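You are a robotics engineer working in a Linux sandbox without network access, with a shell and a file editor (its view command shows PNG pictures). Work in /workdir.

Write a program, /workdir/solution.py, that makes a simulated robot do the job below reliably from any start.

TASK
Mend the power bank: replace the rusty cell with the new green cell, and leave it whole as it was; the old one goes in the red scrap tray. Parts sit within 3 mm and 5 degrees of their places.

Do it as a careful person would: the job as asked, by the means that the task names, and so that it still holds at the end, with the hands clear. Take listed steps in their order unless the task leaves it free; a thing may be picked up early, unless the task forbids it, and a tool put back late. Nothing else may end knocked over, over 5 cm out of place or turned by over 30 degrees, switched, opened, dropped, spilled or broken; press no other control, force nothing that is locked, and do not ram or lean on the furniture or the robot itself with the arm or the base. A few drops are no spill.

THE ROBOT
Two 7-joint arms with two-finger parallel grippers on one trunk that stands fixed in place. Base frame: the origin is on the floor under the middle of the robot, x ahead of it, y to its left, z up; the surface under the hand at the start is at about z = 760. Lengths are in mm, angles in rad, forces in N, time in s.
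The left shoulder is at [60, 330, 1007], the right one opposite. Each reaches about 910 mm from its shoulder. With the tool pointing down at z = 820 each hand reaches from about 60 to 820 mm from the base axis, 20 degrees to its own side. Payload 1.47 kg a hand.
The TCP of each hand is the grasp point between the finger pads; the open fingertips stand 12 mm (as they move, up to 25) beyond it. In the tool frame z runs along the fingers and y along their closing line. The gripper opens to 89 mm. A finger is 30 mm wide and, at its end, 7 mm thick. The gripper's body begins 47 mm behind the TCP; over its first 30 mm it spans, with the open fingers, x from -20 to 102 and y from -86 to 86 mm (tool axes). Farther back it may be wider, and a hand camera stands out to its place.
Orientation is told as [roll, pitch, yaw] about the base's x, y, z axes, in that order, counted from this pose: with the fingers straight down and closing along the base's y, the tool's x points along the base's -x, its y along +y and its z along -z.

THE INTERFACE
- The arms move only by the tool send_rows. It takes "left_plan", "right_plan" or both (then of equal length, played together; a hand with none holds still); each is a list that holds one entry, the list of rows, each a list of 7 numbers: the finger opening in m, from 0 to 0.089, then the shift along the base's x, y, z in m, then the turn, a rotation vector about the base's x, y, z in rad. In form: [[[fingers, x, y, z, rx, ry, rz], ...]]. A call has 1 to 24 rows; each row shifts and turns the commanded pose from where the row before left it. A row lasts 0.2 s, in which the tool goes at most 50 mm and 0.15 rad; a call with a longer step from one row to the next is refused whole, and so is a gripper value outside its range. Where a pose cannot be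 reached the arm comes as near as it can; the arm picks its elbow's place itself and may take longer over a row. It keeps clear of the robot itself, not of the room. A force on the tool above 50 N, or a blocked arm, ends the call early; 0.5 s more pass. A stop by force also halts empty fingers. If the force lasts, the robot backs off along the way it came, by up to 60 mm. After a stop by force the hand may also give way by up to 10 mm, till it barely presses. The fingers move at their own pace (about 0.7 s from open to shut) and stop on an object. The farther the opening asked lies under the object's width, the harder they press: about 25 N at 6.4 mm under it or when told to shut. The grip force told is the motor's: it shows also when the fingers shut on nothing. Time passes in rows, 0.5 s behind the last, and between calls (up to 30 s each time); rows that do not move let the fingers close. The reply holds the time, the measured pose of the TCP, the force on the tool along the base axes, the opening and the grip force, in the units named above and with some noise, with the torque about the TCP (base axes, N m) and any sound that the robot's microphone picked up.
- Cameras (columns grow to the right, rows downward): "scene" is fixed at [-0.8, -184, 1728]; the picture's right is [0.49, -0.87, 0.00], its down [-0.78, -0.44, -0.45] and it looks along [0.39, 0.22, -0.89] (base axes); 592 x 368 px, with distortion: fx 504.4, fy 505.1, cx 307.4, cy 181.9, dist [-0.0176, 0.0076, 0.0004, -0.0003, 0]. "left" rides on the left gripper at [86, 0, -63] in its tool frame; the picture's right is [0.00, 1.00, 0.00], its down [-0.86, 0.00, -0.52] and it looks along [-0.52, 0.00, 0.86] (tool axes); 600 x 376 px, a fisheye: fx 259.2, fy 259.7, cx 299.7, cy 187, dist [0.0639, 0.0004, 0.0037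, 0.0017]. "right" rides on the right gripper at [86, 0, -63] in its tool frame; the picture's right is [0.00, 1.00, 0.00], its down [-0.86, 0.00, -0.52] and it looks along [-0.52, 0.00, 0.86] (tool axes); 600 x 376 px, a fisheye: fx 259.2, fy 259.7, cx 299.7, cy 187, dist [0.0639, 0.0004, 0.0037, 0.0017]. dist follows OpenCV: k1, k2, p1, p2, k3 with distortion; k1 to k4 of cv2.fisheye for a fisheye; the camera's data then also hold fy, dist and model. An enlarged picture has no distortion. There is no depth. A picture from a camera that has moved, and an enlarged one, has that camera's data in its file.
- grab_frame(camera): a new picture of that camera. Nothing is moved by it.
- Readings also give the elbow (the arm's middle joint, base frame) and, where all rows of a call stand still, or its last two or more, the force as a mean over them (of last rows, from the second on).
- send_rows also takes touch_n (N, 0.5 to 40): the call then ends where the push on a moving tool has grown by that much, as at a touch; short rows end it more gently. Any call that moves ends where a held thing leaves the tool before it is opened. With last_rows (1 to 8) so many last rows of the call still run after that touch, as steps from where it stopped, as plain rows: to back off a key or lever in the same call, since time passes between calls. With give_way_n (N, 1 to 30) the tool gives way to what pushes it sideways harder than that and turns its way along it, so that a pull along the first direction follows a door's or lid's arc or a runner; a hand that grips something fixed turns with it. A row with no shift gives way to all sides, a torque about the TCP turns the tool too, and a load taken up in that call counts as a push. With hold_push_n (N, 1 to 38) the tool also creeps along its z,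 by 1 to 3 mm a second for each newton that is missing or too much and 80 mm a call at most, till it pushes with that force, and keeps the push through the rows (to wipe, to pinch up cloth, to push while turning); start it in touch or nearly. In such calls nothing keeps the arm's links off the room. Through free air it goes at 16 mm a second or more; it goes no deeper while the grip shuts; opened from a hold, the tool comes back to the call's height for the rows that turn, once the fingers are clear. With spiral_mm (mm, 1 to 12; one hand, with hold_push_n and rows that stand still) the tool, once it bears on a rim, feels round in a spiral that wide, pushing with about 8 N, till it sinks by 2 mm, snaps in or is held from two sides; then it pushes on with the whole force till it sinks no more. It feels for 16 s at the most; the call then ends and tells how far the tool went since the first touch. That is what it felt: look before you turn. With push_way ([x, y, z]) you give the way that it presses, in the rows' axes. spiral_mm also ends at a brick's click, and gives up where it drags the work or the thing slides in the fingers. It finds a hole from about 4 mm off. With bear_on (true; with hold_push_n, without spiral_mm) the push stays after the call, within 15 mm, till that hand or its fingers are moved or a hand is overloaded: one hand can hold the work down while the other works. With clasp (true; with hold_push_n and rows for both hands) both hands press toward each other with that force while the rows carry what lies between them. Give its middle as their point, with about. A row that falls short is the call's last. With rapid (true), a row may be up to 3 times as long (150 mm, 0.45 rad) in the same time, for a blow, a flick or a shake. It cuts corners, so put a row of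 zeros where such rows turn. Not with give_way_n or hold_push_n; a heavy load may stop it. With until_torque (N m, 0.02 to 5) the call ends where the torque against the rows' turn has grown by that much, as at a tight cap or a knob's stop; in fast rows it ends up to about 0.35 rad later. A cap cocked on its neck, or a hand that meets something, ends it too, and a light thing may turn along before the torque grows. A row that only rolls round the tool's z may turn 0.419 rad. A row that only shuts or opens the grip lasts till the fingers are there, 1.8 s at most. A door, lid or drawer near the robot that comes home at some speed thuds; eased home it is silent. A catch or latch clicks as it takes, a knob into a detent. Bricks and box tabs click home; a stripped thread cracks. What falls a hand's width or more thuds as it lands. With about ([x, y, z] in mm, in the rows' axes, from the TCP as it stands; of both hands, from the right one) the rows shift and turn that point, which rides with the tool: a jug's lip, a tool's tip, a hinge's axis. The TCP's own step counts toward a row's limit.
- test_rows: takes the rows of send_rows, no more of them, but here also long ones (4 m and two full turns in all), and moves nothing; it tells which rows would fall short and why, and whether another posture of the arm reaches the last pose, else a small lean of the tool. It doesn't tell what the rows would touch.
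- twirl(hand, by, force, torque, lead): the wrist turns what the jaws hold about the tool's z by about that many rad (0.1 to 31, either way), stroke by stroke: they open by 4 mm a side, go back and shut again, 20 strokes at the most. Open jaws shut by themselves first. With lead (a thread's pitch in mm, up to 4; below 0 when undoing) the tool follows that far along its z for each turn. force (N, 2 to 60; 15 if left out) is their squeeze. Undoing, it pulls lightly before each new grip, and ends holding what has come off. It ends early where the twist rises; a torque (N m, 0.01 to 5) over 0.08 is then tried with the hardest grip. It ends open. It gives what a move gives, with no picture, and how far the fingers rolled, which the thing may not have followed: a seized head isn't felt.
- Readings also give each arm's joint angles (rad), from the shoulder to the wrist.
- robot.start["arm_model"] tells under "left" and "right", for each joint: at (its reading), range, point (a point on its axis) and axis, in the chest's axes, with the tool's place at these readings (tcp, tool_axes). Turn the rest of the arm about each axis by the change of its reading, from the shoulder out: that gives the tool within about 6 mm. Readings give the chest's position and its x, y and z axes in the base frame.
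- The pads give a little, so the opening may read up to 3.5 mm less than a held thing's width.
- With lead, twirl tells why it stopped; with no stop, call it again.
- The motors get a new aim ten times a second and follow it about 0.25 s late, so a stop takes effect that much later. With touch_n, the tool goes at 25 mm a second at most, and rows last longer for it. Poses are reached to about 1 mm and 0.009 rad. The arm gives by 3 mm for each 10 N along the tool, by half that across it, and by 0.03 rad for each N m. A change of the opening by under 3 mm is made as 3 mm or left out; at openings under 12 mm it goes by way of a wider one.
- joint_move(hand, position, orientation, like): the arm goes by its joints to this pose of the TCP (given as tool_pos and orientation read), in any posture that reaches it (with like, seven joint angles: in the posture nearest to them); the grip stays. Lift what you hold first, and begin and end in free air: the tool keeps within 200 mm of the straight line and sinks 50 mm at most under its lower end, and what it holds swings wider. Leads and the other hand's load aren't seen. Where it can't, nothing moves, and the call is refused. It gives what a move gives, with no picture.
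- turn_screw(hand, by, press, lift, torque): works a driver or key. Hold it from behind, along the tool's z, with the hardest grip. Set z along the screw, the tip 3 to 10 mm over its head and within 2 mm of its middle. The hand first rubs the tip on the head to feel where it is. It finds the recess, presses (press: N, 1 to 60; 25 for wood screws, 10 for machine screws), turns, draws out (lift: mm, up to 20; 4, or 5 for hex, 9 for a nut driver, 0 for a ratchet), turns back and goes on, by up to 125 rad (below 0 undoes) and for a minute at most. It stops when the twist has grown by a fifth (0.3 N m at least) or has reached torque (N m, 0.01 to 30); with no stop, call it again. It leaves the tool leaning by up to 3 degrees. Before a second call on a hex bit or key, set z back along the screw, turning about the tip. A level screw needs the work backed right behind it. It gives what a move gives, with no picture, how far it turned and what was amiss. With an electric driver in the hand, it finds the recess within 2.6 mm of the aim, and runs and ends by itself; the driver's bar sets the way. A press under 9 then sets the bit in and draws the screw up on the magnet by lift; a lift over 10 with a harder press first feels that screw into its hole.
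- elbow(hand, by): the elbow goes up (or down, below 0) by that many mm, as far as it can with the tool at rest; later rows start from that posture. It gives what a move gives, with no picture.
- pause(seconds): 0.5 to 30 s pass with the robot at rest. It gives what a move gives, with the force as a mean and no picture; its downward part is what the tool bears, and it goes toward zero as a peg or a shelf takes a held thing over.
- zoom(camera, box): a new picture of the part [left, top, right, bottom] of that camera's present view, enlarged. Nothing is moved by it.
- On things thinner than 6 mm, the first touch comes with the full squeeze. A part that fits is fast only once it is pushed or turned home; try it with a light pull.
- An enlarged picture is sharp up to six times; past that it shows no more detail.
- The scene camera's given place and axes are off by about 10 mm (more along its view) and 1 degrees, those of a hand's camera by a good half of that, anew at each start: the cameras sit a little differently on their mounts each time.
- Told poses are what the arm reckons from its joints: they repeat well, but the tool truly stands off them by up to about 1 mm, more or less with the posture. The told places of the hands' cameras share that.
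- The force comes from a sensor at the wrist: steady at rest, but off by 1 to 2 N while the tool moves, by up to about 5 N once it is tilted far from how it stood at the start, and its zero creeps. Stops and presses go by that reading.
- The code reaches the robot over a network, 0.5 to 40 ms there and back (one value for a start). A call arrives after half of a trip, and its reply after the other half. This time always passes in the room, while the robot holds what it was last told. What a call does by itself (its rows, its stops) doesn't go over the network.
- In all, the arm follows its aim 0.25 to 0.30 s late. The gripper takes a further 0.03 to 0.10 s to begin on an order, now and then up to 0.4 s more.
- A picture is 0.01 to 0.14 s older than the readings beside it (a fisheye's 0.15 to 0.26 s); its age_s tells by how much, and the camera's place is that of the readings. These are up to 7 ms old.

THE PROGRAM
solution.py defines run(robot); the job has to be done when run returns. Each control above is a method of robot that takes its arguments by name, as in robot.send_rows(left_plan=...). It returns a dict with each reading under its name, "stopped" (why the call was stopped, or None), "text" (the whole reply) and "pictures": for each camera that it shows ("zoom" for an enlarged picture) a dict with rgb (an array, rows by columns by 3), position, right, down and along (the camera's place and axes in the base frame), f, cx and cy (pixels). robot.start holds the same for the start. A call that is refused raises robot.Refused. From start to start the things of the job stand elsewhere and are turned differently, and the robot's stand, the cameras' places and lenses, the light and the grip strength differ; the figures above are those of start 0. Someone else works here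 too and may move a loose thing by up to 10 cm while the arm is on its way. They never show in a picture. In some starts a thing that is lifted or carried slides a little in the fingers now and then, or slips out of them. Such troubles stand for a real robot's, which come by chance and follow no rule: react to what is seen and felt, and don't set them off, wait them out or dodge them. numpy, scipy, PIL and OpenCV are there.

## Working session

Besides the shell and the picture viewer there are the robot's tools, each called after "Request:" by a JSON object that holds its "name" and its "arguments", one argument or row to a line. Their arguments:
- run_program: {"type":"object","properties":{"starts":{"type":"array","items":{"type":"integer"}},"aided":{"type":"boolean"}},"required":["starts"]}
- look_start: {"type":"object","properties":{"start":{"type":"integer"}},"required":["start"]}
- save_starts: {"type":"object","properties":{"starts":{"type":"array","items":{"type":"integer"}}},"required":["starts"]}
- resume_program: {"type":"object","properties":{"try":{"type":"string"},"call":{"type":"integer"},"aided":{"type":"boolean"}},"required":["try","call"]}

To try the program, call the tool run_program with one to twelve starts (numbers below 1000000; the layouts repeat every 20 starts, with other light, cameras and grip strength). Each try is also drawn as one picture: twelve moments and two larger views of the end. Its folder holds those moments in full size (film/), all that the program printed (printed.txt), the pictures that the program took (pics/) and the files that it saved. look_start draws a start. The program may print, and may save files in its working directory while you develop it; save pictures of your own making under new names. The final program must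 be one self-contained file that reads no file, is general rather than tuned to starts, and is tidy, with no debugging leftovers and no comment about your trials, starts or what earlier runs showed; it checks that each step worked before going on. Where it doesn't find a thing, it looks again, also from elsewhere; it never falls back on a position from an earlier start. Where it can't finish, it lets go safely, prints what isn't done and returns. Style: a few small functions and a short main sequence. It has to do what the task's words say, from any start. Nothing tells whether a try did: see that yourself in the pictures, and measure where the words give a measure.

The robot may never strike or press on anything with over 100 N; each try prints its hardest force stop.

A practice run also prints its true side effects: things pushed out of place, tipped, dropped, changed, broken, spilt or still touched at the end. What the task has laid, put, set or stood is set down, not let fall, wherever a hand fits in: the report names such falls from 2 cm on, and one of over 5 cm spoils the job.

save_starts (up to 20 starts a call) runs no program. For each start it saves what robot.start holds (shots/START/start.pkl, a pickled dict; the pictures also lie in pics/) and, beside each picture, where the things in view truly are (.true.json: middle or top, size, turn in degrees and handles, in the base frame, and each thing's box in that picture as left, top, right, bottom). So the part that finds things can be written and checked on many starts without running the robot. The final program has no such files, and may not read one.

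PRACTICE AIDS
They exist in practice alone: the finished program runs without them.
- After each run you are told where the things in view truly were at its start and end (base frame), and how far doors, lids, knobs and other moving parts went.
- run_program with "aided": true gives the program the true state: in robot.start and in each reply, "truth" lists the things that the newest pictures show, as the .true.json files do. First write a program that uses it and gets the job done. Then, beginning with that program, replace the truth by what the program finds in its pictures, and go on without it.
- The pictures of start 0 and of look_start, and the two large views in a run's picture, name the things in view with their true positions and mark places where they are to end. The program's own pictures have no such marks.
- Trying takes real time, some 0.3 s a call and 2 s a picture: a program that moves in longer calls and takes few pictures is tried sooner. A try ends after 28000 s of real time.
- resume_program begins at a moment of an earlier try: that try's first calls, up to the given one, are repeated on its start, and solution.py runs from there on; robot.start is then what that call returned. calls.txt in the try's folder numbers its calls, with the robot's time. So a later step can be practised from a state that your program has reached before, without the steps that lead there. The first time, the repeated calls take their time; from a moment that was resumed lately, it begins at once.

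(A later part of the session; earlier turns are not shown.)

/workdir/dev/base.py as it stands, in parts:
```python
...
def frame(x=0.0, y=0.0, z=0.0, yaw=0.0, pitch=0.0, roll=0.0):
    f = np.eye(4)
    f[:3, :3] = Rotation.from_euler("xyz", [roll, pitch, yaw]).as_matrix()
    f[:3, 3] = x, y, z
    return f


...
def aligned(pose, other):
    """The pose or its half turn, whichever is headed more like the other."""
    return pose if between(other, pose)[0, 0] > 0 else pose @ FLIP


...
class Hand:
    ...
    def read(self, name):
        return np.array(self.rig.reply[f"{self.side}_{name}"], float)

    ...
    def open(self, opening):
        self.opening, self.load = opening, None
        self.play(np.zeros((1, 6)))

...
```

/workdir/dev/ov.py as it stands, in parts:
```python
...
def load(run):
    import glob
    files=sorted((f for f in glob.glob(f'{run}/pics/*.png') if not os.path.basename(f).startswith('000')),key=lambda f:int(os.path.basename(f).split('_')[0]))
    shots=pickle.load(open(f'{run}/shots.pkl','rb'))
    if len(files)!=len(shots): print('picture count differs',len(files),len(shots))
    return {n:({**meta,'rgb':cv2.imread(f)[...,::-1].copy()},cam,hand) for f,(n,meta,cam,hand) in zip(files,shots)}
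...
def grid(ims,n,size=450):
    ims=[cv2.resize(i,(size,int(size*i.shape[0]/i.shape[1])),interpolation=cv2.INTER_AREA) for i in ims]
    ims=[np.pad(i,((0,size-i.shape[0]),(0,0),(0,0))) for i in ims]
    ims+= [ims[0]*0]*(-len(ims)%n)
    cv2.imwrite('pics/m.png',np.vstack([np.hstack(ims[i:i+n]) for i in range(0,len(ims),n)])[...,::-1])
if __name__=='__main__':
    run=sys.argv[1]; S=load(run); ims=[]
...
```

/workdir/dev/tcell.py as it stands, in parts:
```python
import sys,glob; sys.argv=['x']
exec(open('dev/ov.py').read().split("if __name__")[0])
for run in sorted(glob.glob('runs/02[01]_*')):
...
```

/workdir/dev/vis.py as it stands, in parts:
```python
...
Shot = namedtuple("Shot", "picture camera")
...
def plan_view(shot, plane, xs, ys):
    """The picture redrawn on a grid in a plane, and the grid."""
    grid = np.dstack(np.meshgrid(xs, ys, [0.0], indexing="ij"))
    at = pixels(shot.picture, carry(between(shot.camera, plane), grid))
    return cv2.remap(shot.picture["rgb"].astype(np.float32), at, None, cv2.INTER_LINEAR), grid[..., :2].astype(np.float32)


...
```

```bash
cd /workdir && python3 - <<'E'
import glob,re,numpy as np
for f in sorted(glob.glob('runs/*/log.txt')):
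    L=open(f).read()
    t=[tuple(map(float,m)) for m in re.findall(r'measure \[scrap tray .*?-> \(([-\d.]+) ([-\d.]+)',L)]
    if len(t)>1:
        d=np.linalg.norm(np.array(t[0])-t[-1])
        if d>20: print(f,t[0],t[-1])
print(len(glob.glob('runs/*/log.txt')))
E
grep -h "travel" runs/023_start18/log.txt | awk 'NR>20 && NR<45' | cut -c1-140; grep -n "reply" runs/023_start18/log.txt | cut -c1-220 | head -40
```

```text
30
#116 travel [(489.5 -239.2 795.4 y90.0 p-0.0)] -> None clear 212 j7 1.836 elbow 1284.1
#125 travel [(489.7 -184.4 835.0 y90.3 p-0.0)] -> None clear 158 j7 1.936 elbow 1289.0
#129 travel [(475.2 -193.7 825.7 y-90.0 p-0.0)] -> None clear 113 j7 -1.185 elbow 1291.0
#142 travel [(478.8 247.9 824.4 y-103.6 p16.3)] -> None clear 50 j7 -0.185 elbow 1170.0
#145 travel [(478.9 255.2 817.1 y-103.3 p17.7)] -> None clear 46 j7 -0.187 elbow 1165.1
#151 travel [(479.1 255.9 824.0 y-103.1 p17.5)] -> None clear 50 j7 -0.188 elbow 1167.0
#156 travel [(489.7 -183.7 836.5 y90.0 p-0.0)] -> None clear 157 j7 1.843 elbow 1288.9
#161 travel [(497.4 123.4 831.2 y-32.8 p-0.0)] -> None clear 43 j7 -1.578 elbow 1194.1
#176 travel [(555.8 -192.8 828.8 y90.3 p-0.0)] -> None clear 165 j7 1.843 elbow 1266.8
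#181 travel [(475.8 -193.3 828.8 y90.3 p0.0)] -> None clear 165 j7 1.89 elbow 1293.0
#182 travel [(475.8 -193.3 825.7 y90.3 p0.0)] -> None clear 167 j7 1.88 elbow 1292.0
#192 travel [(490.2 -182.6 836.4 y90.3 p-0.0)] -> None clear 155 j7 1.904 elbow 1288.9
#194 travel [(492.6 -182.4 837.0 y89.9 p-0.0)] -> None clear 155 j7 1.902 elbow 1288.9
#198 travel [(584.3 -409.8 825.5 y90.2 p-0.0)] -> None clear 383 j7 1.368 elbow 1260.1
#210 travel [(572.5 -212.8 824.1 y89.6 p-0.0)] -> None clear 186 j7 1.785 elbow 1261.7
#215 travel [(492.5 -213.2 824.1 y89.6 p0.0)] -> None clear 185 j7 1.843 elbow 1288.9
#223 travel [(492.7 -182.4 836.8 y89.6 p-0.0)] -> None clear 155 j7 1.909 elbow 1288.9
#227 travel [(583.5 -329.2 825.5 y90.4 p-0.0)] -> None clear 301 j7 1.524 elbow 1263.2
#239 travel [(575.0 -170.9 823.5 y89.5 p-0.0)] -> None clear 143 j7 1.85 elbow 1254.0
#244 travel [(495.0 -170.7 823.5 y89.5 p0.0)] -> None clear 143 j7 1.925 elbow 1284.0
#252 travel [(494.9 -182.1 836.4 y89.5 p-0.0)] -> None clear 154 j7 1.906 elbow 1288.0
#255 travel [(495.8 -182.3 837.6 y89.3 p-0.0)] -> None clear 155 j7 1.89 elbow 1288.0
#259 travel [(489.8 -369.4 826.9 y89.8 p-0.0)] -> None clear 341 j7 1.452 elbow 1293.2
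#271 travel [(575.5 -206.6 824.7 y89.2 p-0.0)] -> None clear 178 j7 1.778 elbow 1259.0
60:#57 reply 87.4 ['heard: pop'] [489.8, -232.0, 851.3]
82:#77 reply 115.7 ['heard: pop'] [488.8, -204.1, 874.2]
107:#93 reply 142.9 ['heard: pop'] [489.7, -242.5, 855.7]
206:#220 reply 301.0 ['heard: snap'] [494.6, -212.2, 805.9]
229:#249 reply 330.9 ['heard: snap'] [495.8, -170.5, 805.5]
259:#283 reply 368.8 ['heard: snap'] [498.4, -206.2, 815.4]
```

Request:
{"name": "run_program", "arguments": {
  "starts": [19,13,0,1,2,3],
  "aided": true
}}

```text
start 19: the program ran to its end; ended at 432 s after 339 calls; force stops 0; side effects: none; picture: runs/024_start19/film.png
truly, at the start (base frame, mm): power bank case middle [581.0, -99.0, 773.0], turned -75.0 degrees; green cell middle [452.0, 140.0, 769.0], turned -14.0 degrees; power bank lid middle [581.0, -99.0, 780.0], turned -75.0 degrees; red scrap tray top [463.0, 226.0, 764.0], turned -82.0 degrees; cell rest middle [465.0, 48.0, 766.0], turned -106.0 degrees; red scrap tray middle [463.0, 226.0, 772.0], turned -82.0 degrees; leaflet middle [638.0, 290.0, 893.0], turned -91.0 degrees
truly, at the end (base frame, mm): power bank case middle [581.0, -98.0, 773.0], turned -74.0 degrees; green cell middle [563.0, -88.0, 772.0], turned -74.0 degrees; power bank lid middle [581.0, -98.0, 780.0], turned -75.0 degrees; rusty cell middle [465.0, 211.0, 773.0], turned -83.0 degrees; red scrap tray top [464.0, 226.0, 764.0], turned -82.0 degrees; cell rest middle [465.0, 48.0, 766.0], turned -106.0 degrees; suction cup middle [800.0, -60.0, 781.0], turned 90.0 degrees; red scrap tray middle [464.0, 226.0, 772.0], turned -82.0 degrees; leaflet middle [638.0, 290.0, 893.0], turned -91.0 degrees; warming plate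 middle [835.0, 200.0, 794.0], turned 90.0 degrees
truly, parts that move: screwdriver swivel cap turns from 0 (shut) to 360 (open) degrees: -0 at the start, -0 to -0 on the way, -0 at the end
fit_new_cell: the new cell was hemmed in
The power bank is mended.

start 13: the program ran to its end; ended at 500 s after 355 calls; force stops 0; side effects: none; picture: runs/024_start13/film.png
truly, at the start (base frame, mm): power bank case middle [470.0, -209.0, 773.0], turned -170.0 degrees; green cell middle [384.0, -55.0, 769.0], turned -167.0 degrees; power bank lid middle [470.0, -209.0, 780.0], turned -170.0 degrees; red scrap tray top [372.0, 217.0, 764.0], turned -83.0 degrees; leaflet middle [543.0, 197.0, 893.0], turned -88.0 degrees; cell rest middle [387.0, 58.0, 766.0], turned -112.0 degrees; red scrap tray middle [372.0, 217.0, 772.0], turned -83.0 degrees; warming plate middle [735.0, 100.0, 794.0], turned 90.0 degrees; suction cup middle [700.0, -160.0, 781.0], turned 90.0 degrees
truly, at the end (base frame, mm): power bank case middle [471.0, -209.0, 773.0], turned -171.0 degrees; green cell middle [484.0, -192.0, 772.0], turned -171.0 degrees; power bank lid middle [471.0, -209.0, 780.0], turned -171.0 degrees; rusty cell middle [374.0, 204.0, 773.0], turned -85.0 degrees; red scrap tray top [372.0, 218.0, 764.0], turned -83.0 degrees; suction cup middle [700.0, -160.0, 781.0], turned 90.0 degrees; cell rest middle [387.0, 58.0, 766.0], turned -112.0 degrees; leaflet middle [543.0, 197.0, 893.0], turned -88.0 degrees; warming plate middle [735.0, 100.0, 794.0], turned 90.0 degrees; red scrap tray middle [372.0, 218.0, 772.0], turned -83.0 degrees
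truly, parts that move: screwdriver swivel cap turns from 0 (shut) to 360 (open) degrees: -0 at the start, -0 to -0 on the way, -0 at the end
The power bank is mended.

start 0: the program ran to its end; ended at 406 s after 318 calls; force stops 0; side effects: none; picture: runs/024_start0/film.png
truly, at the start (base frame, mm): power bank case middle [395.0, -224.0, 773.0], turned -19.0 degrees; green cell middle [511.0, -167.0, 769.0], turned 2.0 degrees; power bank lid middle [395.0, -224.0, 780.0], turned -19.0 degrees; red scrap tray top [311.0, 131.0, 764.0], turned -95.0 degrees; leaflet middle [486.0, 161.0, 893.0], turned -89.0 degrees; cell rest middle [334.0, -17.0, 766.0], turned -68.0 degrees; warming plate middle [685.0, 50.0, 794.0], turned 90.0 degrees; red scrap tray middle [311.0, 131.0, 772.0], turned -95.0 degrees; suction cup middle [650.0, -210.0, 781.0], turned 90.0 degrees; warming plate cord middle [672.0, 255.0, 767.0]; magnifying glass middle [845.0, -40.0, 769.0], turned 98.0 degrees
truly, at the end (base frame, mm): power bank case middle [395.0, -224.0, 773.0], turned -19.0 degrees; green cell middle [377.0, -233.0, 772.0], turned -20.0 degrees; power bank lid middle [395.0, -224.0, 780.0], turned -19.0 degrees; rusty cell middle [310.0, 120.0, 773.0], turned -95.0 degrees; red scrap tray top [311.0, 132.0, 764.0], turned -95.0 degrees; cell rest middle [334.0, -17.0, 766.0], turned -68.0 degrees; suction cup middle [650.0, -210.0, 781.0], turned 90.0 degrees; red scrap tray middle [311.0, 132.0, 772.0], turned -95.0 degrees; leaflet middle [486.0, 161.0, 893.0], turned -89.0 degrees; warming plate middle [685.0, 50.0, 794.0], turned 90.0 degrees
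truly, parts that move: screwdriver swivel cap turns from 0 (shut) to 360 (open) degrees: -0 at the start, -0 to -0 on the way, -0 at the end
The power bank is mended.

start 1: the program ran to its end; ended at 786 s after 663 calls; force stops 0; side effects: none; picture: runs/024_start1/film.png
truly, at the start (base frame, mm): power bank case middle [448.0, -148.0, 773.0], turned -114.0 degrees; green cell middle [416.0, -38.0, 769.0], turned -133.0 degrees; power bank lid middle [448.0, -148.0, 780.0], turned -114.0 degrees; red scrap tray top [367.0, 242.0, 764.0], turned -95.0 degrees; cell rest middle [363.0, 57.0, 766.0], turned -83.0 degrees; leaflet middle [537.0, 265.0, 893.0], turned -90.0 degrees; red scrap tray middle [367.0, 242.0, 772.0], turned -95.0 degrees; suction cup middle [700.0, -110.0, 781.0], turned 90.0 degrees; warming plate middle [735.0, 150.0, 794.0], turned 90.0 degrees
truly, at the end (base frame, mm): power bank case middle [405.0, -167.0, 773.0], turned -91.0 degrees; green cell middle [391.0, -151.0, 772.0], turned -91.0 degrees; green cell middle [420.0, -154.0, 772.0], turned -92.0 degrees; cell clip middle [406.0, -132.0, 785.0], turned 89.0 degrees; cell clip middle [405.0, -173.0, 785.0], turned -91.0 degrees; power bank lid middle [373.0, -346.0, 770.0], turned -90.0 degrees; rusty cell middle [366.0, 230.0, 773.0], turned -95.0 degrees; red scrap tray top [368.0, 243.0, 764.0], turned -95.0 degrees; cell rest middle [363.0, 57.0, 766.0], turned -83.0 degrees; suction cup middle [700.0, -110.0, 781.0], turned 90.0 degrees; red scrap tray middle [368.0, 243.0, 772.0], turned -95.0 degrees; leaflet middle [537.0, 265.0, 893.0], turned -90.0 degrees
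truly, parts that move: screwdriver swivel cap turns from 0 (shut) to 360 (open) degrees: -0 at the start, -0 to -0 on the way, -0 at the end
dismantle: the power bank slipped out of the fingers
dismantle: the end clip slipped out of the fingers
fit_clips: the end clip does not find its seat
fit_clips: the end clip did not snap home
fit_clips: the end clip does not find its seat
fit_clips: the end clip did not snap home
fit_clips: the end clip does not find its seat
fit_clips: the end clip does not find its seat
fit_clips: the end clip does not find its seat
fit_clips: the end clip did not snap home
Not done: fit_clips, fit_lid, put_back

start 2: the program ran to its end; ended at 389 s after 302 calls; force stops 0; side effects: none; picture: runs/024_start2/film.png
truly, at the start (base frame, mm): power bank case middle [462.0, -157.0, 773.0], turned -93.0 degrees; green cell middle [572.0, -263.0, 769.0], turned -76.0 degrees; power bank lid middle [462.0, -157.0, 780.0], turned -93.0 degrees; red scrap tray top [414.0, 172.0, 764.0], turned -78.0 degrees; cell rest middle [457.0, -8.0, 766.0], turned -98.0 degrees; red scrap tray middle [414.0, 172.0, 772.0], turned -78.0 degrees; leaflet middle [604.0, 190.0, 893.0], turned -90.0 degrees; suction cup middle [750.0, -160.0, 781.0], turned 90.0 degrees
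truly, at the end (base frame, mm): power bank case middle [462.0, -157.0, 773.0], turned -92.0 degrees; green cell middle [448.0, -141.0, 772.0], turned -92.0 degrees; power bank lid middle [462.0, -157.0, 780.0], turned -92.0 degrees; rusty cell middle [416.0, 159.0, 773.0], turned -77.0 degrees; red scrap tray top [414.0, 173.0, 764.0], turned -78.0 degrees; cell rest middle [457.0, -8.0, 766.0], turned -98.0 degrees; suction cup middle [750.0, -160.0, 781.0], turned 90.0 degrees; red scrap tray middle [414.0, 173.0, 772.0], turned -78.0 degrees; leaflet middle [604.0, 190.0, 893.0], turned -90.0 degrees; warming plate middle [785.0, 100.0, 794.0], turned 90.0 degrees
truly, parts that move: screwdriver swivel cap turns from 0 (shut) to 360 (open) degrees: -0 at the start, -0 to -0 on the way, -0 at the end
The power bank is mended.

start 3: the program ran to its end; ended at 411 s after 321 calls; force stops 0; side effects: none; picture: runs/024_start3/film.png
truly, at the start (base frame, mm): power bank case middle [375.0, -283.0, 773.0], turned -42.0 degrees; green cell middle [272.0, -99.0, 769.0], turned -128.0 degrees; power bank lid middle [375.0, -283.0, 780.0], turned -42.0 degrees; red scrap tray top [327.0, 80.0, 764.0], turned -90.0 degrees; leaflet middle [484.0, 90.0, 893.0], turned -90.0 degrees; cell rest middle [335.0, -69.0, 766.0], turned -103.0 degrees; red scrap tray middle [327.0, 80.0, 772.0], turned -90.0 degrees; warming plate middle [685.0, 0.0, 794.0], turned 90.0 degrees; suction cup middle [650.0, -260.0, 781.0], turned 90.0 degrees; warming plate cord middle [672.0, 205.0, 767.0]; warming plate plug middle [680.0, 293.0, 818.0], turned 0.0 degrees
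truly, at the end (base frame, mm): power bank case middle [376.0, -283.0, 773.0], turned -41.0 degrees; green cell middle [354.0, -284.0, 772.0], turned -41.0 degrees; power bank lid middle [376.0, -283.0, 780.0], turned -41.0 degrees; rusty cell middle [328.0, 67.0, 773.0], turned -89.0 degrees; red scrap tray top [327.0, 80.0, 764.0], turned -90.0 degrees; cell rest middle [335.0, -69.0, 766.0], turned -103.0 degrees; suction cup middle [650.0, -260.0, 781.0], turned 90.0 degrees; leaflet middle [484.0, 90.0, 893.0], turned -90.0 degrees; red scrap tray middle [327.0, 80.0, 772.0], turned -90.0 degrees; warming plate middle [685.0, 0.0, 794.0], turned 90.0 degrees
truly, parts that move: screwdriver swivel cap turns from 0 (shut) to 360 (open) degrees: -0 at the start, -0 to -0 on the way, -0 at the end
put_back: the power bank slipped out of the fingers
The power bank is mended.
```

```bash
cd /workdir && grep -v "travel\|contents" runs/024_start1/log.txt | awk -F'[# ]' '$2>=76 && $2<=135' | sed 's/ p-0.0//g; s/ p0.0//g' | cut -c1-200 | grep -v "None 0" | head -60
```

```text
#79 truth case [373 -192 815] -90/26; green [416 -38 769] -133/0; green [387 -179 820] -90/28; clip [373 -165 841] -90/26; clip [373 -202 822] -90/26; lid [373 -346 770] -90/0; rusty [358 -179 820] -9
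#79 measure [case (372.0 -186.7 802.3 y90.2 p-25.3)] 5 -> (372.8 -187.7 804.8 y-90.0 p25.3) 0.82 0.56
#79 measure [end clip (371.9 -163.4 837.2 y-89.8 p25.3)] 4 -> (372.5 -163.8 838.8 y-89.4 p25.3) 1.00 1.00 0.76 0.76
#79 measure [end clip (372.9 -159.1 837.5 y-89.8 p25.3)] 4 -> (372.5 -163.8 838.8 y-89.4 p25.3) 1.00 1.00 0.76 0.77
#79 measure [end clip (372.5 -198.0 819.1 y90.2 p-25.3)] 4 -> (372.7 -201.7 820.5 y90.4 p-25.3) 1.00 1.00 0.97 0.97
#79 measure [middle clip (372.0 -190.5 824.3 y90.2 p-25.3)] 4 -> (372.3 -199.1 819.2 y89.7 p-25.3) 0.17 0.33 0.17 0.89
#79 measure [middle clip (372.0 -201.3 819.2 y-89.8 p25.3)] 4 -> (372.7 -201.7 820.5 y-89.6 p25.3) 1.00 1.00 0.97 0.97
#79 measure [middle clip (372.9 -159.1 837.5 y-89.8 p25.3)] 4 -> (372.5 -163.8 838.8 y-89.4 p25.3) 1.00 1.00 0.76 0.77
#79 measure [middle clip (372.5 -198.0 819.1 y90.2 p-25.3)] 4 -> (372.7 -201.7 820.5 y90.4 p-25.3) 1.00 1.00 0.97 0.97
#83 feel [(372.5 -173.0 858.2 y90.6 p-25.3) 3] -> -0.1 r(373.0 -173.1 858.1 y90.3 p-25.5) F[ 0.3  1.  -0.4] op61.9/0.0
#84 grip [end clip (372.5 -163.8 838.8 y90.6 p-25.3)] -> None r(372.6 -173.1 858.1 y90.4 p-25.5) F[-0.2  0.8  0. ] op48.6/28.1
#84 seize [end clip (372.5 -163.8 838.8 y90.6 p-25.3) (372.5 -173.0 858.2 y90.6 p-25.3)] -> True (-0.1 0.0 21.4 y-0.0) clear 203
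#85 reply 127.0 ['heard: pop'] [372.8, -181.4, 875.8]
#86 reply 129.4 ['stopped in row 8 (right hand): the held thing left the tool; the commanded pose is now the measured one'] [467.8, -305.0, 876.0]
#86 lower [(467.5 -305.5 760.0 y90.0)] RAISED the end clip slipped out of the fingers
#86 draw_off [] RAISED the end clip slipped out of the fingers
#86 dismantle [] RAISED the end clip slipped out of the fingers
#87 recover [] -> None 
#91 truth case [373 -192 815] -90/26; green [416 -38 769] -133/0; green [387 -179 820] -90/28; clip [373 -202 822] -90/26; lid [373 -346 770] -90/0; rusty [358 -179 820] -90/28
#91 measure [case (372.0 -186.7 802.3 y90.2 p-25.3)] 5 -> (372.5 -187.7 804.6 y-89.7 p25.0) 0.84 0.83
#91 measure [end clip (447.9 -163.4 835.4 y-89.8 p25.3)] 4 -> (448.4 -176.6 838.8 y-87.4 p25.3) 0.66 0.74 0.26 0.28
#91 measure [end clip (372.5 -198.0 819.1 y90.2 p-25.3)] 4 -> (372.6 -201.5 820.3 y90.4 p-25.3) 1.00 1.00 0.89 0.89
#91 measure [middle clip (372.0 -190.5 824.3 y90.2 p-25.3)] 4 -> (372.1 -198.3 818.7 y90.8 p-25.3) 0.00 0.30 0.00 0.81
#91 measure [middle clip (372.0 -201.3 819.2 y-89.8 p25.3)] 4 -> (372.6 -201.5 820.3 y-89.6 p25.3) 1.00 1.00 0.89 0.89
#91 measure [middle clip (447.9 -163.4 835.4 y-89.8 p25.3)] 4 -> (448.4 -176.6 838.8 y-87.4 p25.3) 0.66 0.74 0.26 0.28
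#91 measure [middle clip (372.5 -198.0 819.1 y90.2 p-25.3)] 4 -> (372.6 -201.5 820.3 y90.4 p-25.3) 1.00 1.00 0.89 0.89
#98 feel [(372.6 -210.7 839.8 y90.4 p-25.3) 3] -> -0.2 r(372.1 -211.7 839.1 y90.8 p-25.7) F[ 0.4  0.9 -0.1] op61.9/0.1
#99 grip [middle clip (372.6 -201.5 820.3 y90.4 p-25.3)] -> None r(372.7 -211.8 840.3 y90.7 p-25.7) F[1.3 0.8 0.1] op48.6/27.8
#99 seize [middle clip (372.6 -201.5 820.3 y90.4 p-25.3) (372.6 -210.7 839.8 y90.4 p-25.3)] -> True (-0.8 -0.0 22.4 y0.0) clear 241
#100 reply 152.3 ['heard: pop'] [371.8, -220.0, 858.4]
#104 feel [(467.5 -386.3 770.4 y90.0)] -> 12.9 r(467.1 -386.1 783.3 y89.8 p0.1) F[-0.2  0.3  0.6] op48.6/28.0
#104 lower [(467.5 -385.5 760.0 y90.0)] -> 0.9 
#106 draw_off [] -> None 
#110 truth case [373 -192 815] -90/26; green [416 -38 769] -133/0; green [387 -179 820] -90/28; lid [373 -346 770] -90/0; rusty [358 -179 820] -90/28
#110 measure [case (372.0 -186.7 802.3 y90.2 p-25.3)] 5 -> (372.7 -187.7 804.7 y-89.8 p25.1) 0.91 0.92
#117 feel [(372.1 -223.8 810.6 y90.2 p-25.3) 3] -> 0.4 r(372.4 -224.0 811.0 y90.1 p-25.3) F[0.4 0.7 0.1] op70.7/0.0
#118 grip [case (372.0 -186.7 802.3 y90.2 p-25.3)] -> None r(372.8 -224.3 810.8 y90.1 p-25.3) F[1.2 0.6 0. ] op58.1/27.5
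#118 seize [case (372.0 -186.7 802.3 y90.2 p-25.3) (372.1 -223.8 810.6 y90.2 p-25.3)] -> True (-30.4 0.0 23.7 y-0.0) clear 254
#125 feel [(372.5 -215.9 771.7 y90.0)] -> 12.9 r(372.9 -216.0 784.6 y90.1 p-0.1) F[-0.2  0.4  0.7] op58.1/27.6
#125 lower [(372.5 -185.5 760.0 y90.0)] -> 0.9 
#130 dismantle [] -> None 
#134 truth case [373 -185 773] -90/0; green [416 -38 769] -133/0; green [387 -171 772] -90/9; lid [373 -346 770] -90/0; rusty [358 -171 772] -90/10
#134 measure [case (372.9 -185.6 760.0 y90.1)] 4 -> (372.4 -185.5 762.2 y-90.3) 0.92 0.93
```

```bash
cd /workdir && grep -v "travel\|contents" runs/024_start1/log.txt | awk -F'[# ]' '$2>=225 && $2<=360' | sed 's/ p-0.0//g; s/ p0.0//g; s/; lid.*//' | cut -c1-190 | grep -v "None 0" | grep "press\|truth\|RAISED\|check_hold\|inhand\|reply\|case (" | head -60
```

```text
#227 truth case [376 -184 773] -91/0; green [362 -169 772] -91/9; green [391 -170 772] -91/10; clip [471 -319 763] 80/180
#229 truth case [376 -184 773] -91/0; green [362 -169 772] -91/9; green [391 -170 772] -91/10; clip [471 -319 763] 80/180
#234 truth case [376 -184 773] -91/0; green [362 -169 772] -91/9; green [391 -170 772] -91/10; clip [471 -319 763] 80/180
#245 truth case [376 -184 773] -91/0; green [362 -169 772] -91/9; green [391 -170 772] -91/10; clip [456 -149 803] 90/180; clip [376 -190 785] -91/0
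#245 inhand end clip [ -0.5  -0.2 -20.1] yaw 0 tilt 180 hold (0.1 -0.0 23.3 y-0.0)
#245 measure [case (375.5 -184.7 761.3 y-90.2)] 3 -> (376.5 -184.9 761.3 y-90.7) 0.74 0.78
#247 truth case [376 -184 773] -91/0; green [362 -169 772] -91/9; green [391 -170 772] -91/10; clip [456 -149 803] 90/180
#247 inhand end clip [ -0.5  -0.2 -20. ] yaw 0 tilt 180 hold (0.1 -0.0 23.3 y-0.0)
#247 check_hold [[0] 1.8] -> None (-0.4 0.0 23.3 y-0.0)
#253 press [(375.7 -149.1 797.8 y89.8) 13] -> 12.1 r(376.8 -148.9 809.9 y90.0 p-0.2) F[0.  0.6 0.2] op48.6/28.2
#257 press [(375.7 -147.9 797.8 y89.8) 13] -> 11.9 r(376.5 -147.5 809.7 y90.0 p0.1) F[0.1 0.7 0.3] op48.6/27.3
#260 press [(375.7 -150.3 797.8 y89.8) 13] -> 12.0 r(376.4 -149.7 809.8 y89.5) F[-0.2  0.5  0.1] op48.6/27.2
#266 press [(374.5 -149.1 797.8 y89.8) 13] -> 11.9 r(374.7 -148.8 809.7 y89.6 p0.2) F[-0.9  0.7  2.1] op48.6/27.6
#269 press [(376.9 -149.1 797.8 y89.8) 13] -> 11.7 r(377.3 -149.1 809.5 y89.6 p-0.1) F[-0.4  0.5  0.9] op48.6/27.4
#270 snap_on [end clip] RAISED the end clip does not find its seat
#270 fit_clips [] RAISED the end clip does not find its seat
#281 truth case [380 -182 773] -92/0; green [366 -166 772] -92/9; green [395 -168 772] -92/9; clip [467 -306 763] 90/180; clip [380 -188 785] -92/0
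#281 measure [case (375.5 -184.7 761.3 y-90.2)] 4 -> (379.8 -182.2 762.0 y-91.3) 0.35 0.93
#285 truth case [380 -182 773] -92/0; green [366 -166 772] -92/9; green [395 -168 772] -92/9; clip [467 -306 763] 90/180
#297 truth case [380 -182 773] -92/0; green [366 -166 772] -92/9; green [395 -168 772] -92/9; clip [460 -147 803] 89/180; clip [380 -188 785] -92/0
#297 inhand end clip [ -1.3   0.5 -20.7] yaw 0 tilt 180 hold (0.2 -0.0 23.6 y-0.0)
#297 measure [case (379.8 -182.2 762.0 y-91.3)] 3 -> (380.9 -182.3 762.0 y-91.1) 0.78 0.77
#299 truth case [380 -182 773] -92/0; green [366 -166 772] -92/9; green [395 -168 772] -92/9; clip [460 -147 803] 89/180
#299 inhand end clip [ -1.3   0.5 -20.7] yaw 0 tilt 180 hold (0.2 -0.0 23.6 y-0.0)
#299 check_hold [[0] 1.8] -> None (0.3 0.0 23.6 y-0.0)
#303 press [(380.6 -145.9 798.1 y88.7) 13] -> 12.1 r(382.0 -145.9 810.2 y89.1) F[-0.2  0.6  0.1] op48.6/27.6
#309 press [(380.6 -144.7 798.1 y88.7) 13] -> 7.2 r(381.7 -144.7 805.3 y89.1 p0.3) F[-0.4  0.4  0.9] op48.6/27.5
#314 press [(380.6 -146.3 796.0 y88.7) 20] -> 16.2 r(382.4 -145.9 812.2 y88.5 p-0.1) F[-0.3  0.2  1. ] op0.0/21.5
#317 press [(380.6 -146.3 796.0 y88.7) 40] -> 15.7 r(384.0 -144.5 811.7 y88.9 p-0.1) F[-8.1 -3.5 31.8] op0.0/21.9
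#319 press_on_top [(380.6 -146.3 787.5 y88.7)] -> None 
#319 snap_on [end clip] RAISED the end clip did not snap home
#319 fit_clips [] RAISED the end clip did not snap home
#324 truth case [385 -179 773] -91/0; green [371 -163 772] -91/9; green [400 -165 772] -91/9; clip [385 -144 785] 89/180; clip [385 -185 785] -91/0
#324 measure [case (379.8 -182.2 762.0 y-91.3)] 4 -> (384.8 -179.1 764.3 y-92.1) 0.36 0.66
#328 truth case [385 -179 773] -91/0; green [371 -163 772] -91/9; green [400 -165 772] -91/9; clip [385 -144 785] 89/180; clip [385 -185 785] -91/0
#340 truth case [384 -179 773] -90/0; green [369 -164 772] -90/9; green [399 -165 772] -90/9; clip [467 -143 802] 88/180; clip [384 -185 785] -91/0
#340 inhand end clip [  0.4  -0.2 -21.5] yaw 0 tilt 180 hold (-0.3 0.0 23.5 y-0.0)
#340 measure [case (384.8 -179.1 764.3 y-92.1)] 3 -> (386.2 -179.5 764.3 y-91.7) 0.51 0.52
#342 truth case [384 -179 773] -90/0; green [369 -164 772] -90/9; green [399 -165 772] -90/9; clip [467 -143 802] 88/180
#342 inhand end clip [  0.3  -0.2 -21.5] yaw 0 tilt 180 hold (-0.3 0.0 23.5 y-0.0)
#342 check_hold [[0] 1.8] -> None (-0.4 0.0 23.5 y-0.0)
#348 press [(386.1 -143.5 798.0 y87.9) 13] -> 12.5 r(386.9 -142.9 810.5 y87.6 p0.1) F[-0.3  0.3  0.7] op48.6/27.5
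#354 press [(386.1 -142.3 798.0 y87.9) 13] -> 12.6 r(387.5 -142.7 810.6 y88.1 p-0.3) F[-0.5  0.4  1.3] op48.6/28.4
#360 press [(386.0 -144.7 798.0 y87.9) 13] -> 12.5 r(386.4 -144.6 810.5 y87.6 p-0.4) F[-0.1  0.4  0.8] op48.6/27.7
```

```bash
cd /workdir && python3 - <<'E'
exec(open('dev/ov.py').read().split("if __name__")[0])
S=load('runs/024_start1'); ks=[k for k in S if 195<k<330]; print(ks)
ims=[]
for k in (ks[1],234,247,285,324,328):
    im=S[k][0]['rgb'].copy(); cv2.putText(im,str(k),(5,25),0,.8,(255,255,0),2); ims.append(im)
grid(ims,3,500)
E
```

```text
[196, 198, 202, 212, 214, 223, 227, 229, 234, 245, 247, 281, 285, 297, 299, 324, 328]
```

View /workdir/pics/m.png

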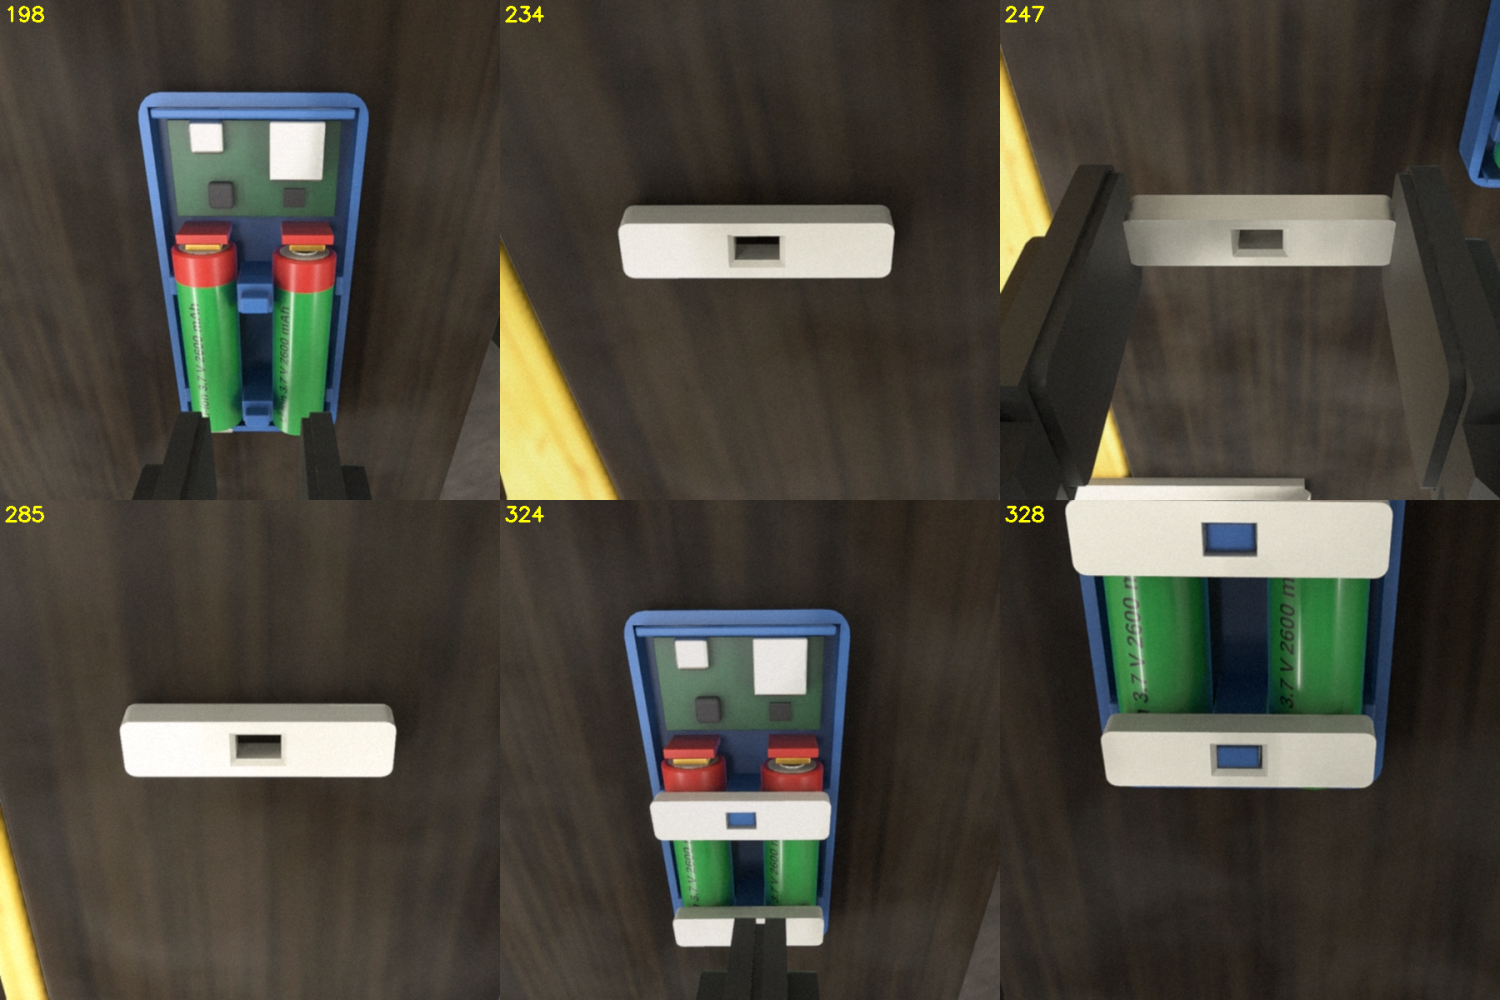

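```bash
cd /workdir && python3 - <<'E'
import cv2,numpy as np,glob
ims=[cv2.imread(glob.glob(f'shots/{s}/pics/*scene.png')[0]) for s in (3,18)]
a=cv2.imread('runs/024_start1/film/07_'+[f for f in glob.glob('runs/024_start1/film/07_*')][0].split('07_')[1]); print(a.shape)
cv2.imwrite('pics/m.png',np.hstack(ims))
import json
for s in (3,18):
    t=json.load(open(glob.glob(f'shots/{s}/pics/*scene*.true.json')[0])); t=t if isinstance(t,list) else t.get('things',t)
    print([(x['name'],x.get('centre'),x.get('size')) for x in t if 'bank' not in x['name']])
E
grep -h survey runs/024_start3/log.txt runs/023_start18/log.txt
```

```text
(400, 640, 3)
[('green cell', [272.0, -99.0, 769.0], [64.0, 18.0, 18.0]), ('red scrap tray', None, [124.0, 79.0]), ('leaflet', [484.0, 90.0, 893.0], [420.0, 193.0, 265.0]), ('cell rest', [335.0, -69.0, 766.0], [84.0, 40.0, 12.0]), ('red scrap tray', [327.0, 80.0, 772.0], [130.0, 85.0, 24.0]), ('warming plate', [685.0, 0.0, 794.0], [230.0, 136.0, 68.0]), ('suction cup', [650.0, -260.0, 781.0], [38.0, 38.0, 42.0]), ('warming plate cord', [672.0, 205.0, 767.0], None), ('warming plate plug', [680.0, 293.0, 818.0], [36.0, 40.0, 43.0])]
[('green cell', [497.0, 122.0, 769.0], [64.0, 18.0, 18.0]), ('red scrap tray', None, [124.0, 79.0]), ('cell rest', [481.0, 40.0, 766.0], [84.0, 40.0, 12.0]), ('leaflet', [654.0, 240.0, 893.0], [420.0, 193.0, 265.0]), ('red scrap tray', [487.0, 275.0, 772.0], [130.0, 85.0, 24.0]), ('suction cup', [800.0, -110.0, 781.0], [38.0, 38.0, 42.0])]
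#36 survey [] -> None [390.0 -118.0 (320.0 -358.0 760.0 y90.0 p-0.0)]
#35 survey [] -> None [559.5 30.5 (489.5 -209.5 760.0 y90.0 p-0.0)]
```

View /workdir/pics/m.png

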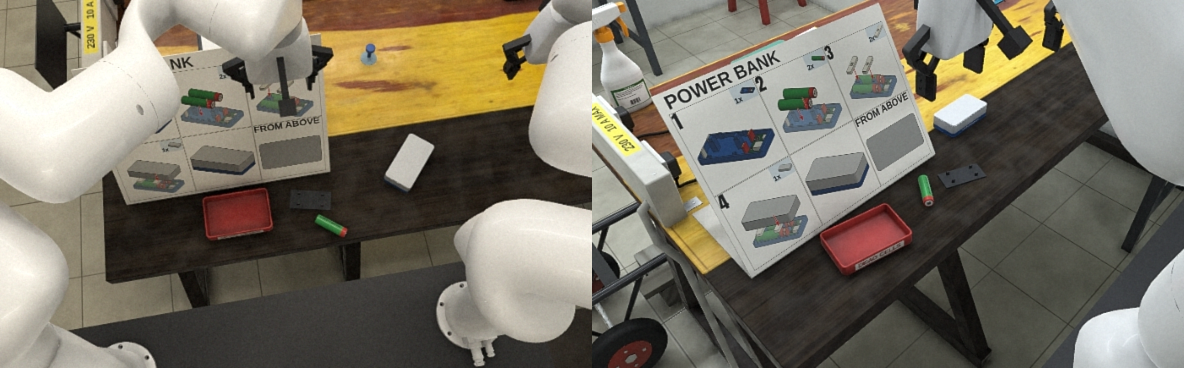

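```bash
cd /workdir && cat > dev/faces.py <<'E'
exec(open('dev/ov.py').read().split("if __name__")[0])
import glob
def samples(pats):
    for pat in pats:
      for run in sorted(glob.glob(f'runs/{pat}')):
        if not os.path.exists(run+'/shots.pkl'): continue
        S=None; seen=set()
        for l in open(run+'/log.txt'):
            m=re.match(r'#(\d+) measure \[(?:end|middle) clip \(.*\] 3 -> \(([-\d.]+) ([-\d.]+) ([-\d.]+) y([-\d.]+)',l)
            if m and int(m[1]) not in seen:
                S=S or load(run); n=int(m[1])
                if n not in S: continue
                p,cam,hand=S[n]
                if p.get('model')=='fisheye': continue
                seen.add(n); v=list(map(float,m.groups()[1:]))
                yield run[5:].replace('start','')+f'#{n}',Shot(p,cam),aligned(frame(*v[:3],np.radians(v[3])),hand)
if __name__=='__main__':
    ims=[]
    for name,shot,pose in samples(sys.argv[1:]):
        rgb=plan_view(shot,pose@frame(z=6),np.arange(-9,9,.15),np.arange(-10,10,.15))[0].astype(np.uint8).copy()
        cv2.putText(rgb,name,(2,10),0,.35,(255,0,0),1); ims.append(rgb)
    ims+=[ims[0]*0]*(-len(ims)%10)
    cv2.imwrite('pics/m.png',np.vstack([np.hstack(ims[i:i+10]) for i in range(0,len(ims),10)])[...,::-1])
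E
python3 dev/faces.py '022_*' '023_*' '024_*'
```

```text
(no output)
```

View /workdir/pics/m.png

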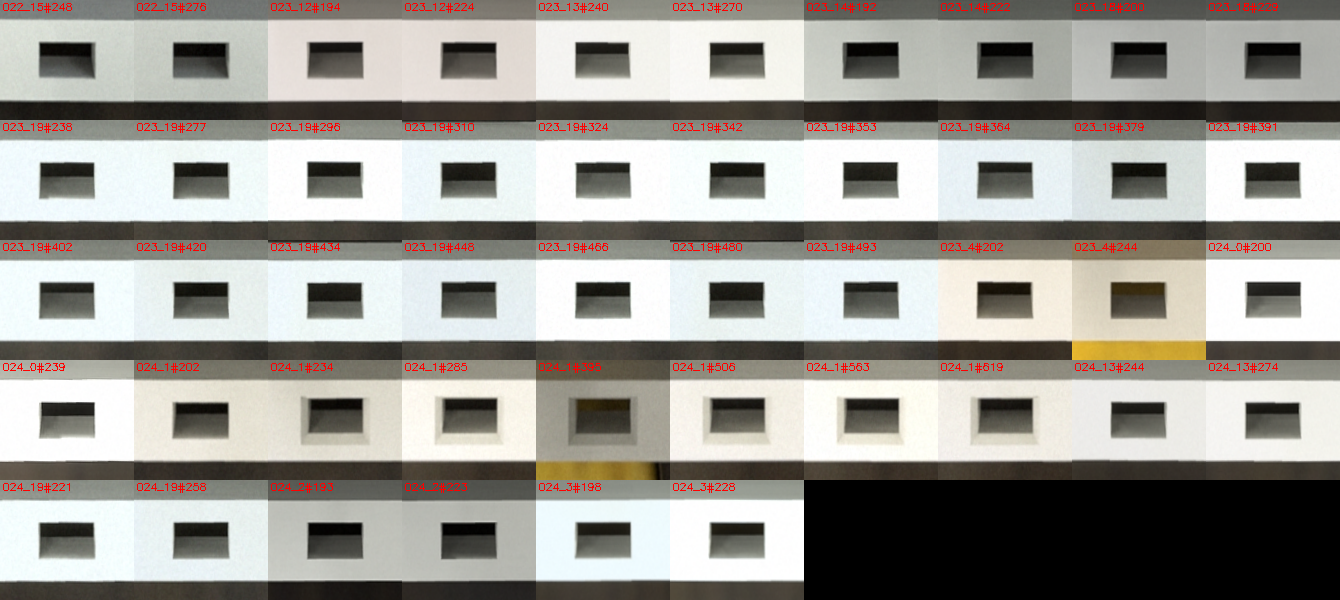

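```bash
cd /workdir && cat > dev/faces.py <<'E'
exec(open('dev/ov.py').read().split("if __name__")[0])
import glob
def samples(pats,free):
    for pat in pats:
      for run in sorted(glob.glob(f'runs/{pat}')):
        if not os.path.exists(run+'/shots.pkl'): continue
        S=None; seen=set()
        for l in open(run+'/log.txt'):
            m=re.match(rf'#(\d+) measure \[(?:end|middle) clip \(.*\] {free} -> \(([-\d.]+) ([-\d.]+) ([-\d.]+) y([-\d.]+)',l)
            if m and int(m[1]) not in seen:
                S=S or load(run); n=int(m[1])
                if n not in S: continue
                p,cam,hand=S[n]
                if p.get('model')=='fisheye': continue
                seen.add(n); v=list(map(float,m.groups()[1:]))
                yield run[5:].replace('start','')+f'#{n}',Shot(p,cam),aligned(frame(*v[:3],np.radians(v[3])),hand)
def feat(shot,pose):
    xs=np.arange(-1,8,.05)
    g=plan_view(shot,pose@frame(z=6),xs,np.linspace(-2.5,2.5,11))[0].min(-1).mean(1)
    s=gaussian_filter1d(g/g.max(),3,order=1,mode='nearest')*20
    edge=s.argmin(); rise=edge-100+s[max(edge-100,0):edge-40].argmax()
    return (edge-rise)*.05,s[rise],xs[edge]
if __name__=='__main__':
  for free in (1,3):
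    ims=[];o=[]
    for name,shot,pose in samples(sys.argv[1:],free):
        rgb=plan_view(shot,pose@frame(z=6),np.arange(-9,9,.15),np.arange(-10,10,.15))[0].astype(np.uint8).copy()
        f=feat(shot,pose); o.append(f'{name} {f[0]:.2f} {f[1]:.1f}')
        cv2.putText(rgb,name,(2,10),0,.35,(255,0,0),1); ims.append(rgb)
    print(free,'; '.join(o))
    ims+=[ims[0]*0]*(-len(ims)%10)
    if free==1: cv2.imwrite('pics/m.png',np.vstack([np.hstack(ims[i:i+10]) for i in range(0,len(ims),10)])[...,::-1])
E
python3 dev/faces.py '020_*' '021_*' '022_*' '023_*' '024_*'
```

```text
1 022_15#260 3.55 0.5; 022_15#290 3.60 0.6; 023_12#208 3.40 0.5; 023_12#238 3.35 0.7; 023_13#254 3.35 0.6; 023_13#284 3.40 0.6; 023_14#206 3.30 0.7; 023_14#233 3.30 0.9; 023_18#214 3.35 1.0; 023_18#243 3.25 0.9; 023_19#252 3.35 0.9; 023_4#216 3.35 0.7; 023_4#255 3.35 0.8; 024_0#214 3.40 0.6; 024_0#253 3.30 0.6; 024_1#214 3.40 0.7; 024_1#247 4.70 0.6; 024_1#299 2.45 0.5; 024_1#342 2.45 0.6; 024_1#409 2.50 0.5; 024_1#460 2.45 0.5; 024_1#520 2.50 0.5; 024_1#576 4.60 0.5; 024_1#633 4.70 0.4; 024_13#258 3.30 0.5; 024_13#288 3.35 0.5; 024_19#235 3.30 0.8; 024_19#270 3.30 1.0; 024_2#207 3.30 0.9; 024_2#237 3.30 0.8; 024_3#212 3.30 0.8; 024_3#242 3.35 0.6
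3 022_15#248 3.55 0.8; 022_15#276 3.55 0.8; 023_12#194 3.40 0.9; 023_12#224 3.40 0.8; 023_13#240 3.40 0.6; 023_13#270 3.40 0.7; 023_14#192 3.35 1.0; 023_14#222 3.40 1.0; 023_18#200 3.35 1.0; 023_18#229 3.35 1.0; 023_19#238 3.50 0.8; 023_19#277 3.45 0.8; 023_19#296 3.40 1.0; 023_19#310 3.50 0.9; 023_19#324 3.40 0.8; 023_19#342 3.40 0.9; 023_19#353 3.45 0.9; 023_19#364 3.35 0.9; 023_19#379 3.35 0.9; 023_19#391 3.45 1.0; 023_19#402 3.35 0.9; 023_19#420 3.35 1.0; 023_19#434 3.40 1.0; 023_19#448 3.40 1.0; 023_19#466 3.35 1.0; 023_19#480 3.40 1.0; 023_19#493 3.40 0.9; 023_4#202 3.35 1.0; 023_4#244 3.35 1.0; 024_0#200 3.50 0.9; 024_0#239 3.55 0.6; 024_1#202 3.45 0.8; 024_1#234 4.20 0.8; 024_1#285 4.20 0.8; 024_1#395 4.20 0.8; 024_1#506 4.25 0.8; 024_1#563 4.25 0.9; 024_1#619 4.20 0.8; 024_13#244 3.35 0.9; 024_13#274 3.35 0.9; 024_19#221 3.45 0.7; 024_19#258 3.40 0.9; 024_2#193 3.30 1.1; 024_2#223 3.35 1.0; 024_3#198 3.45 0.8; 024_3#228 3.45 0.8
```

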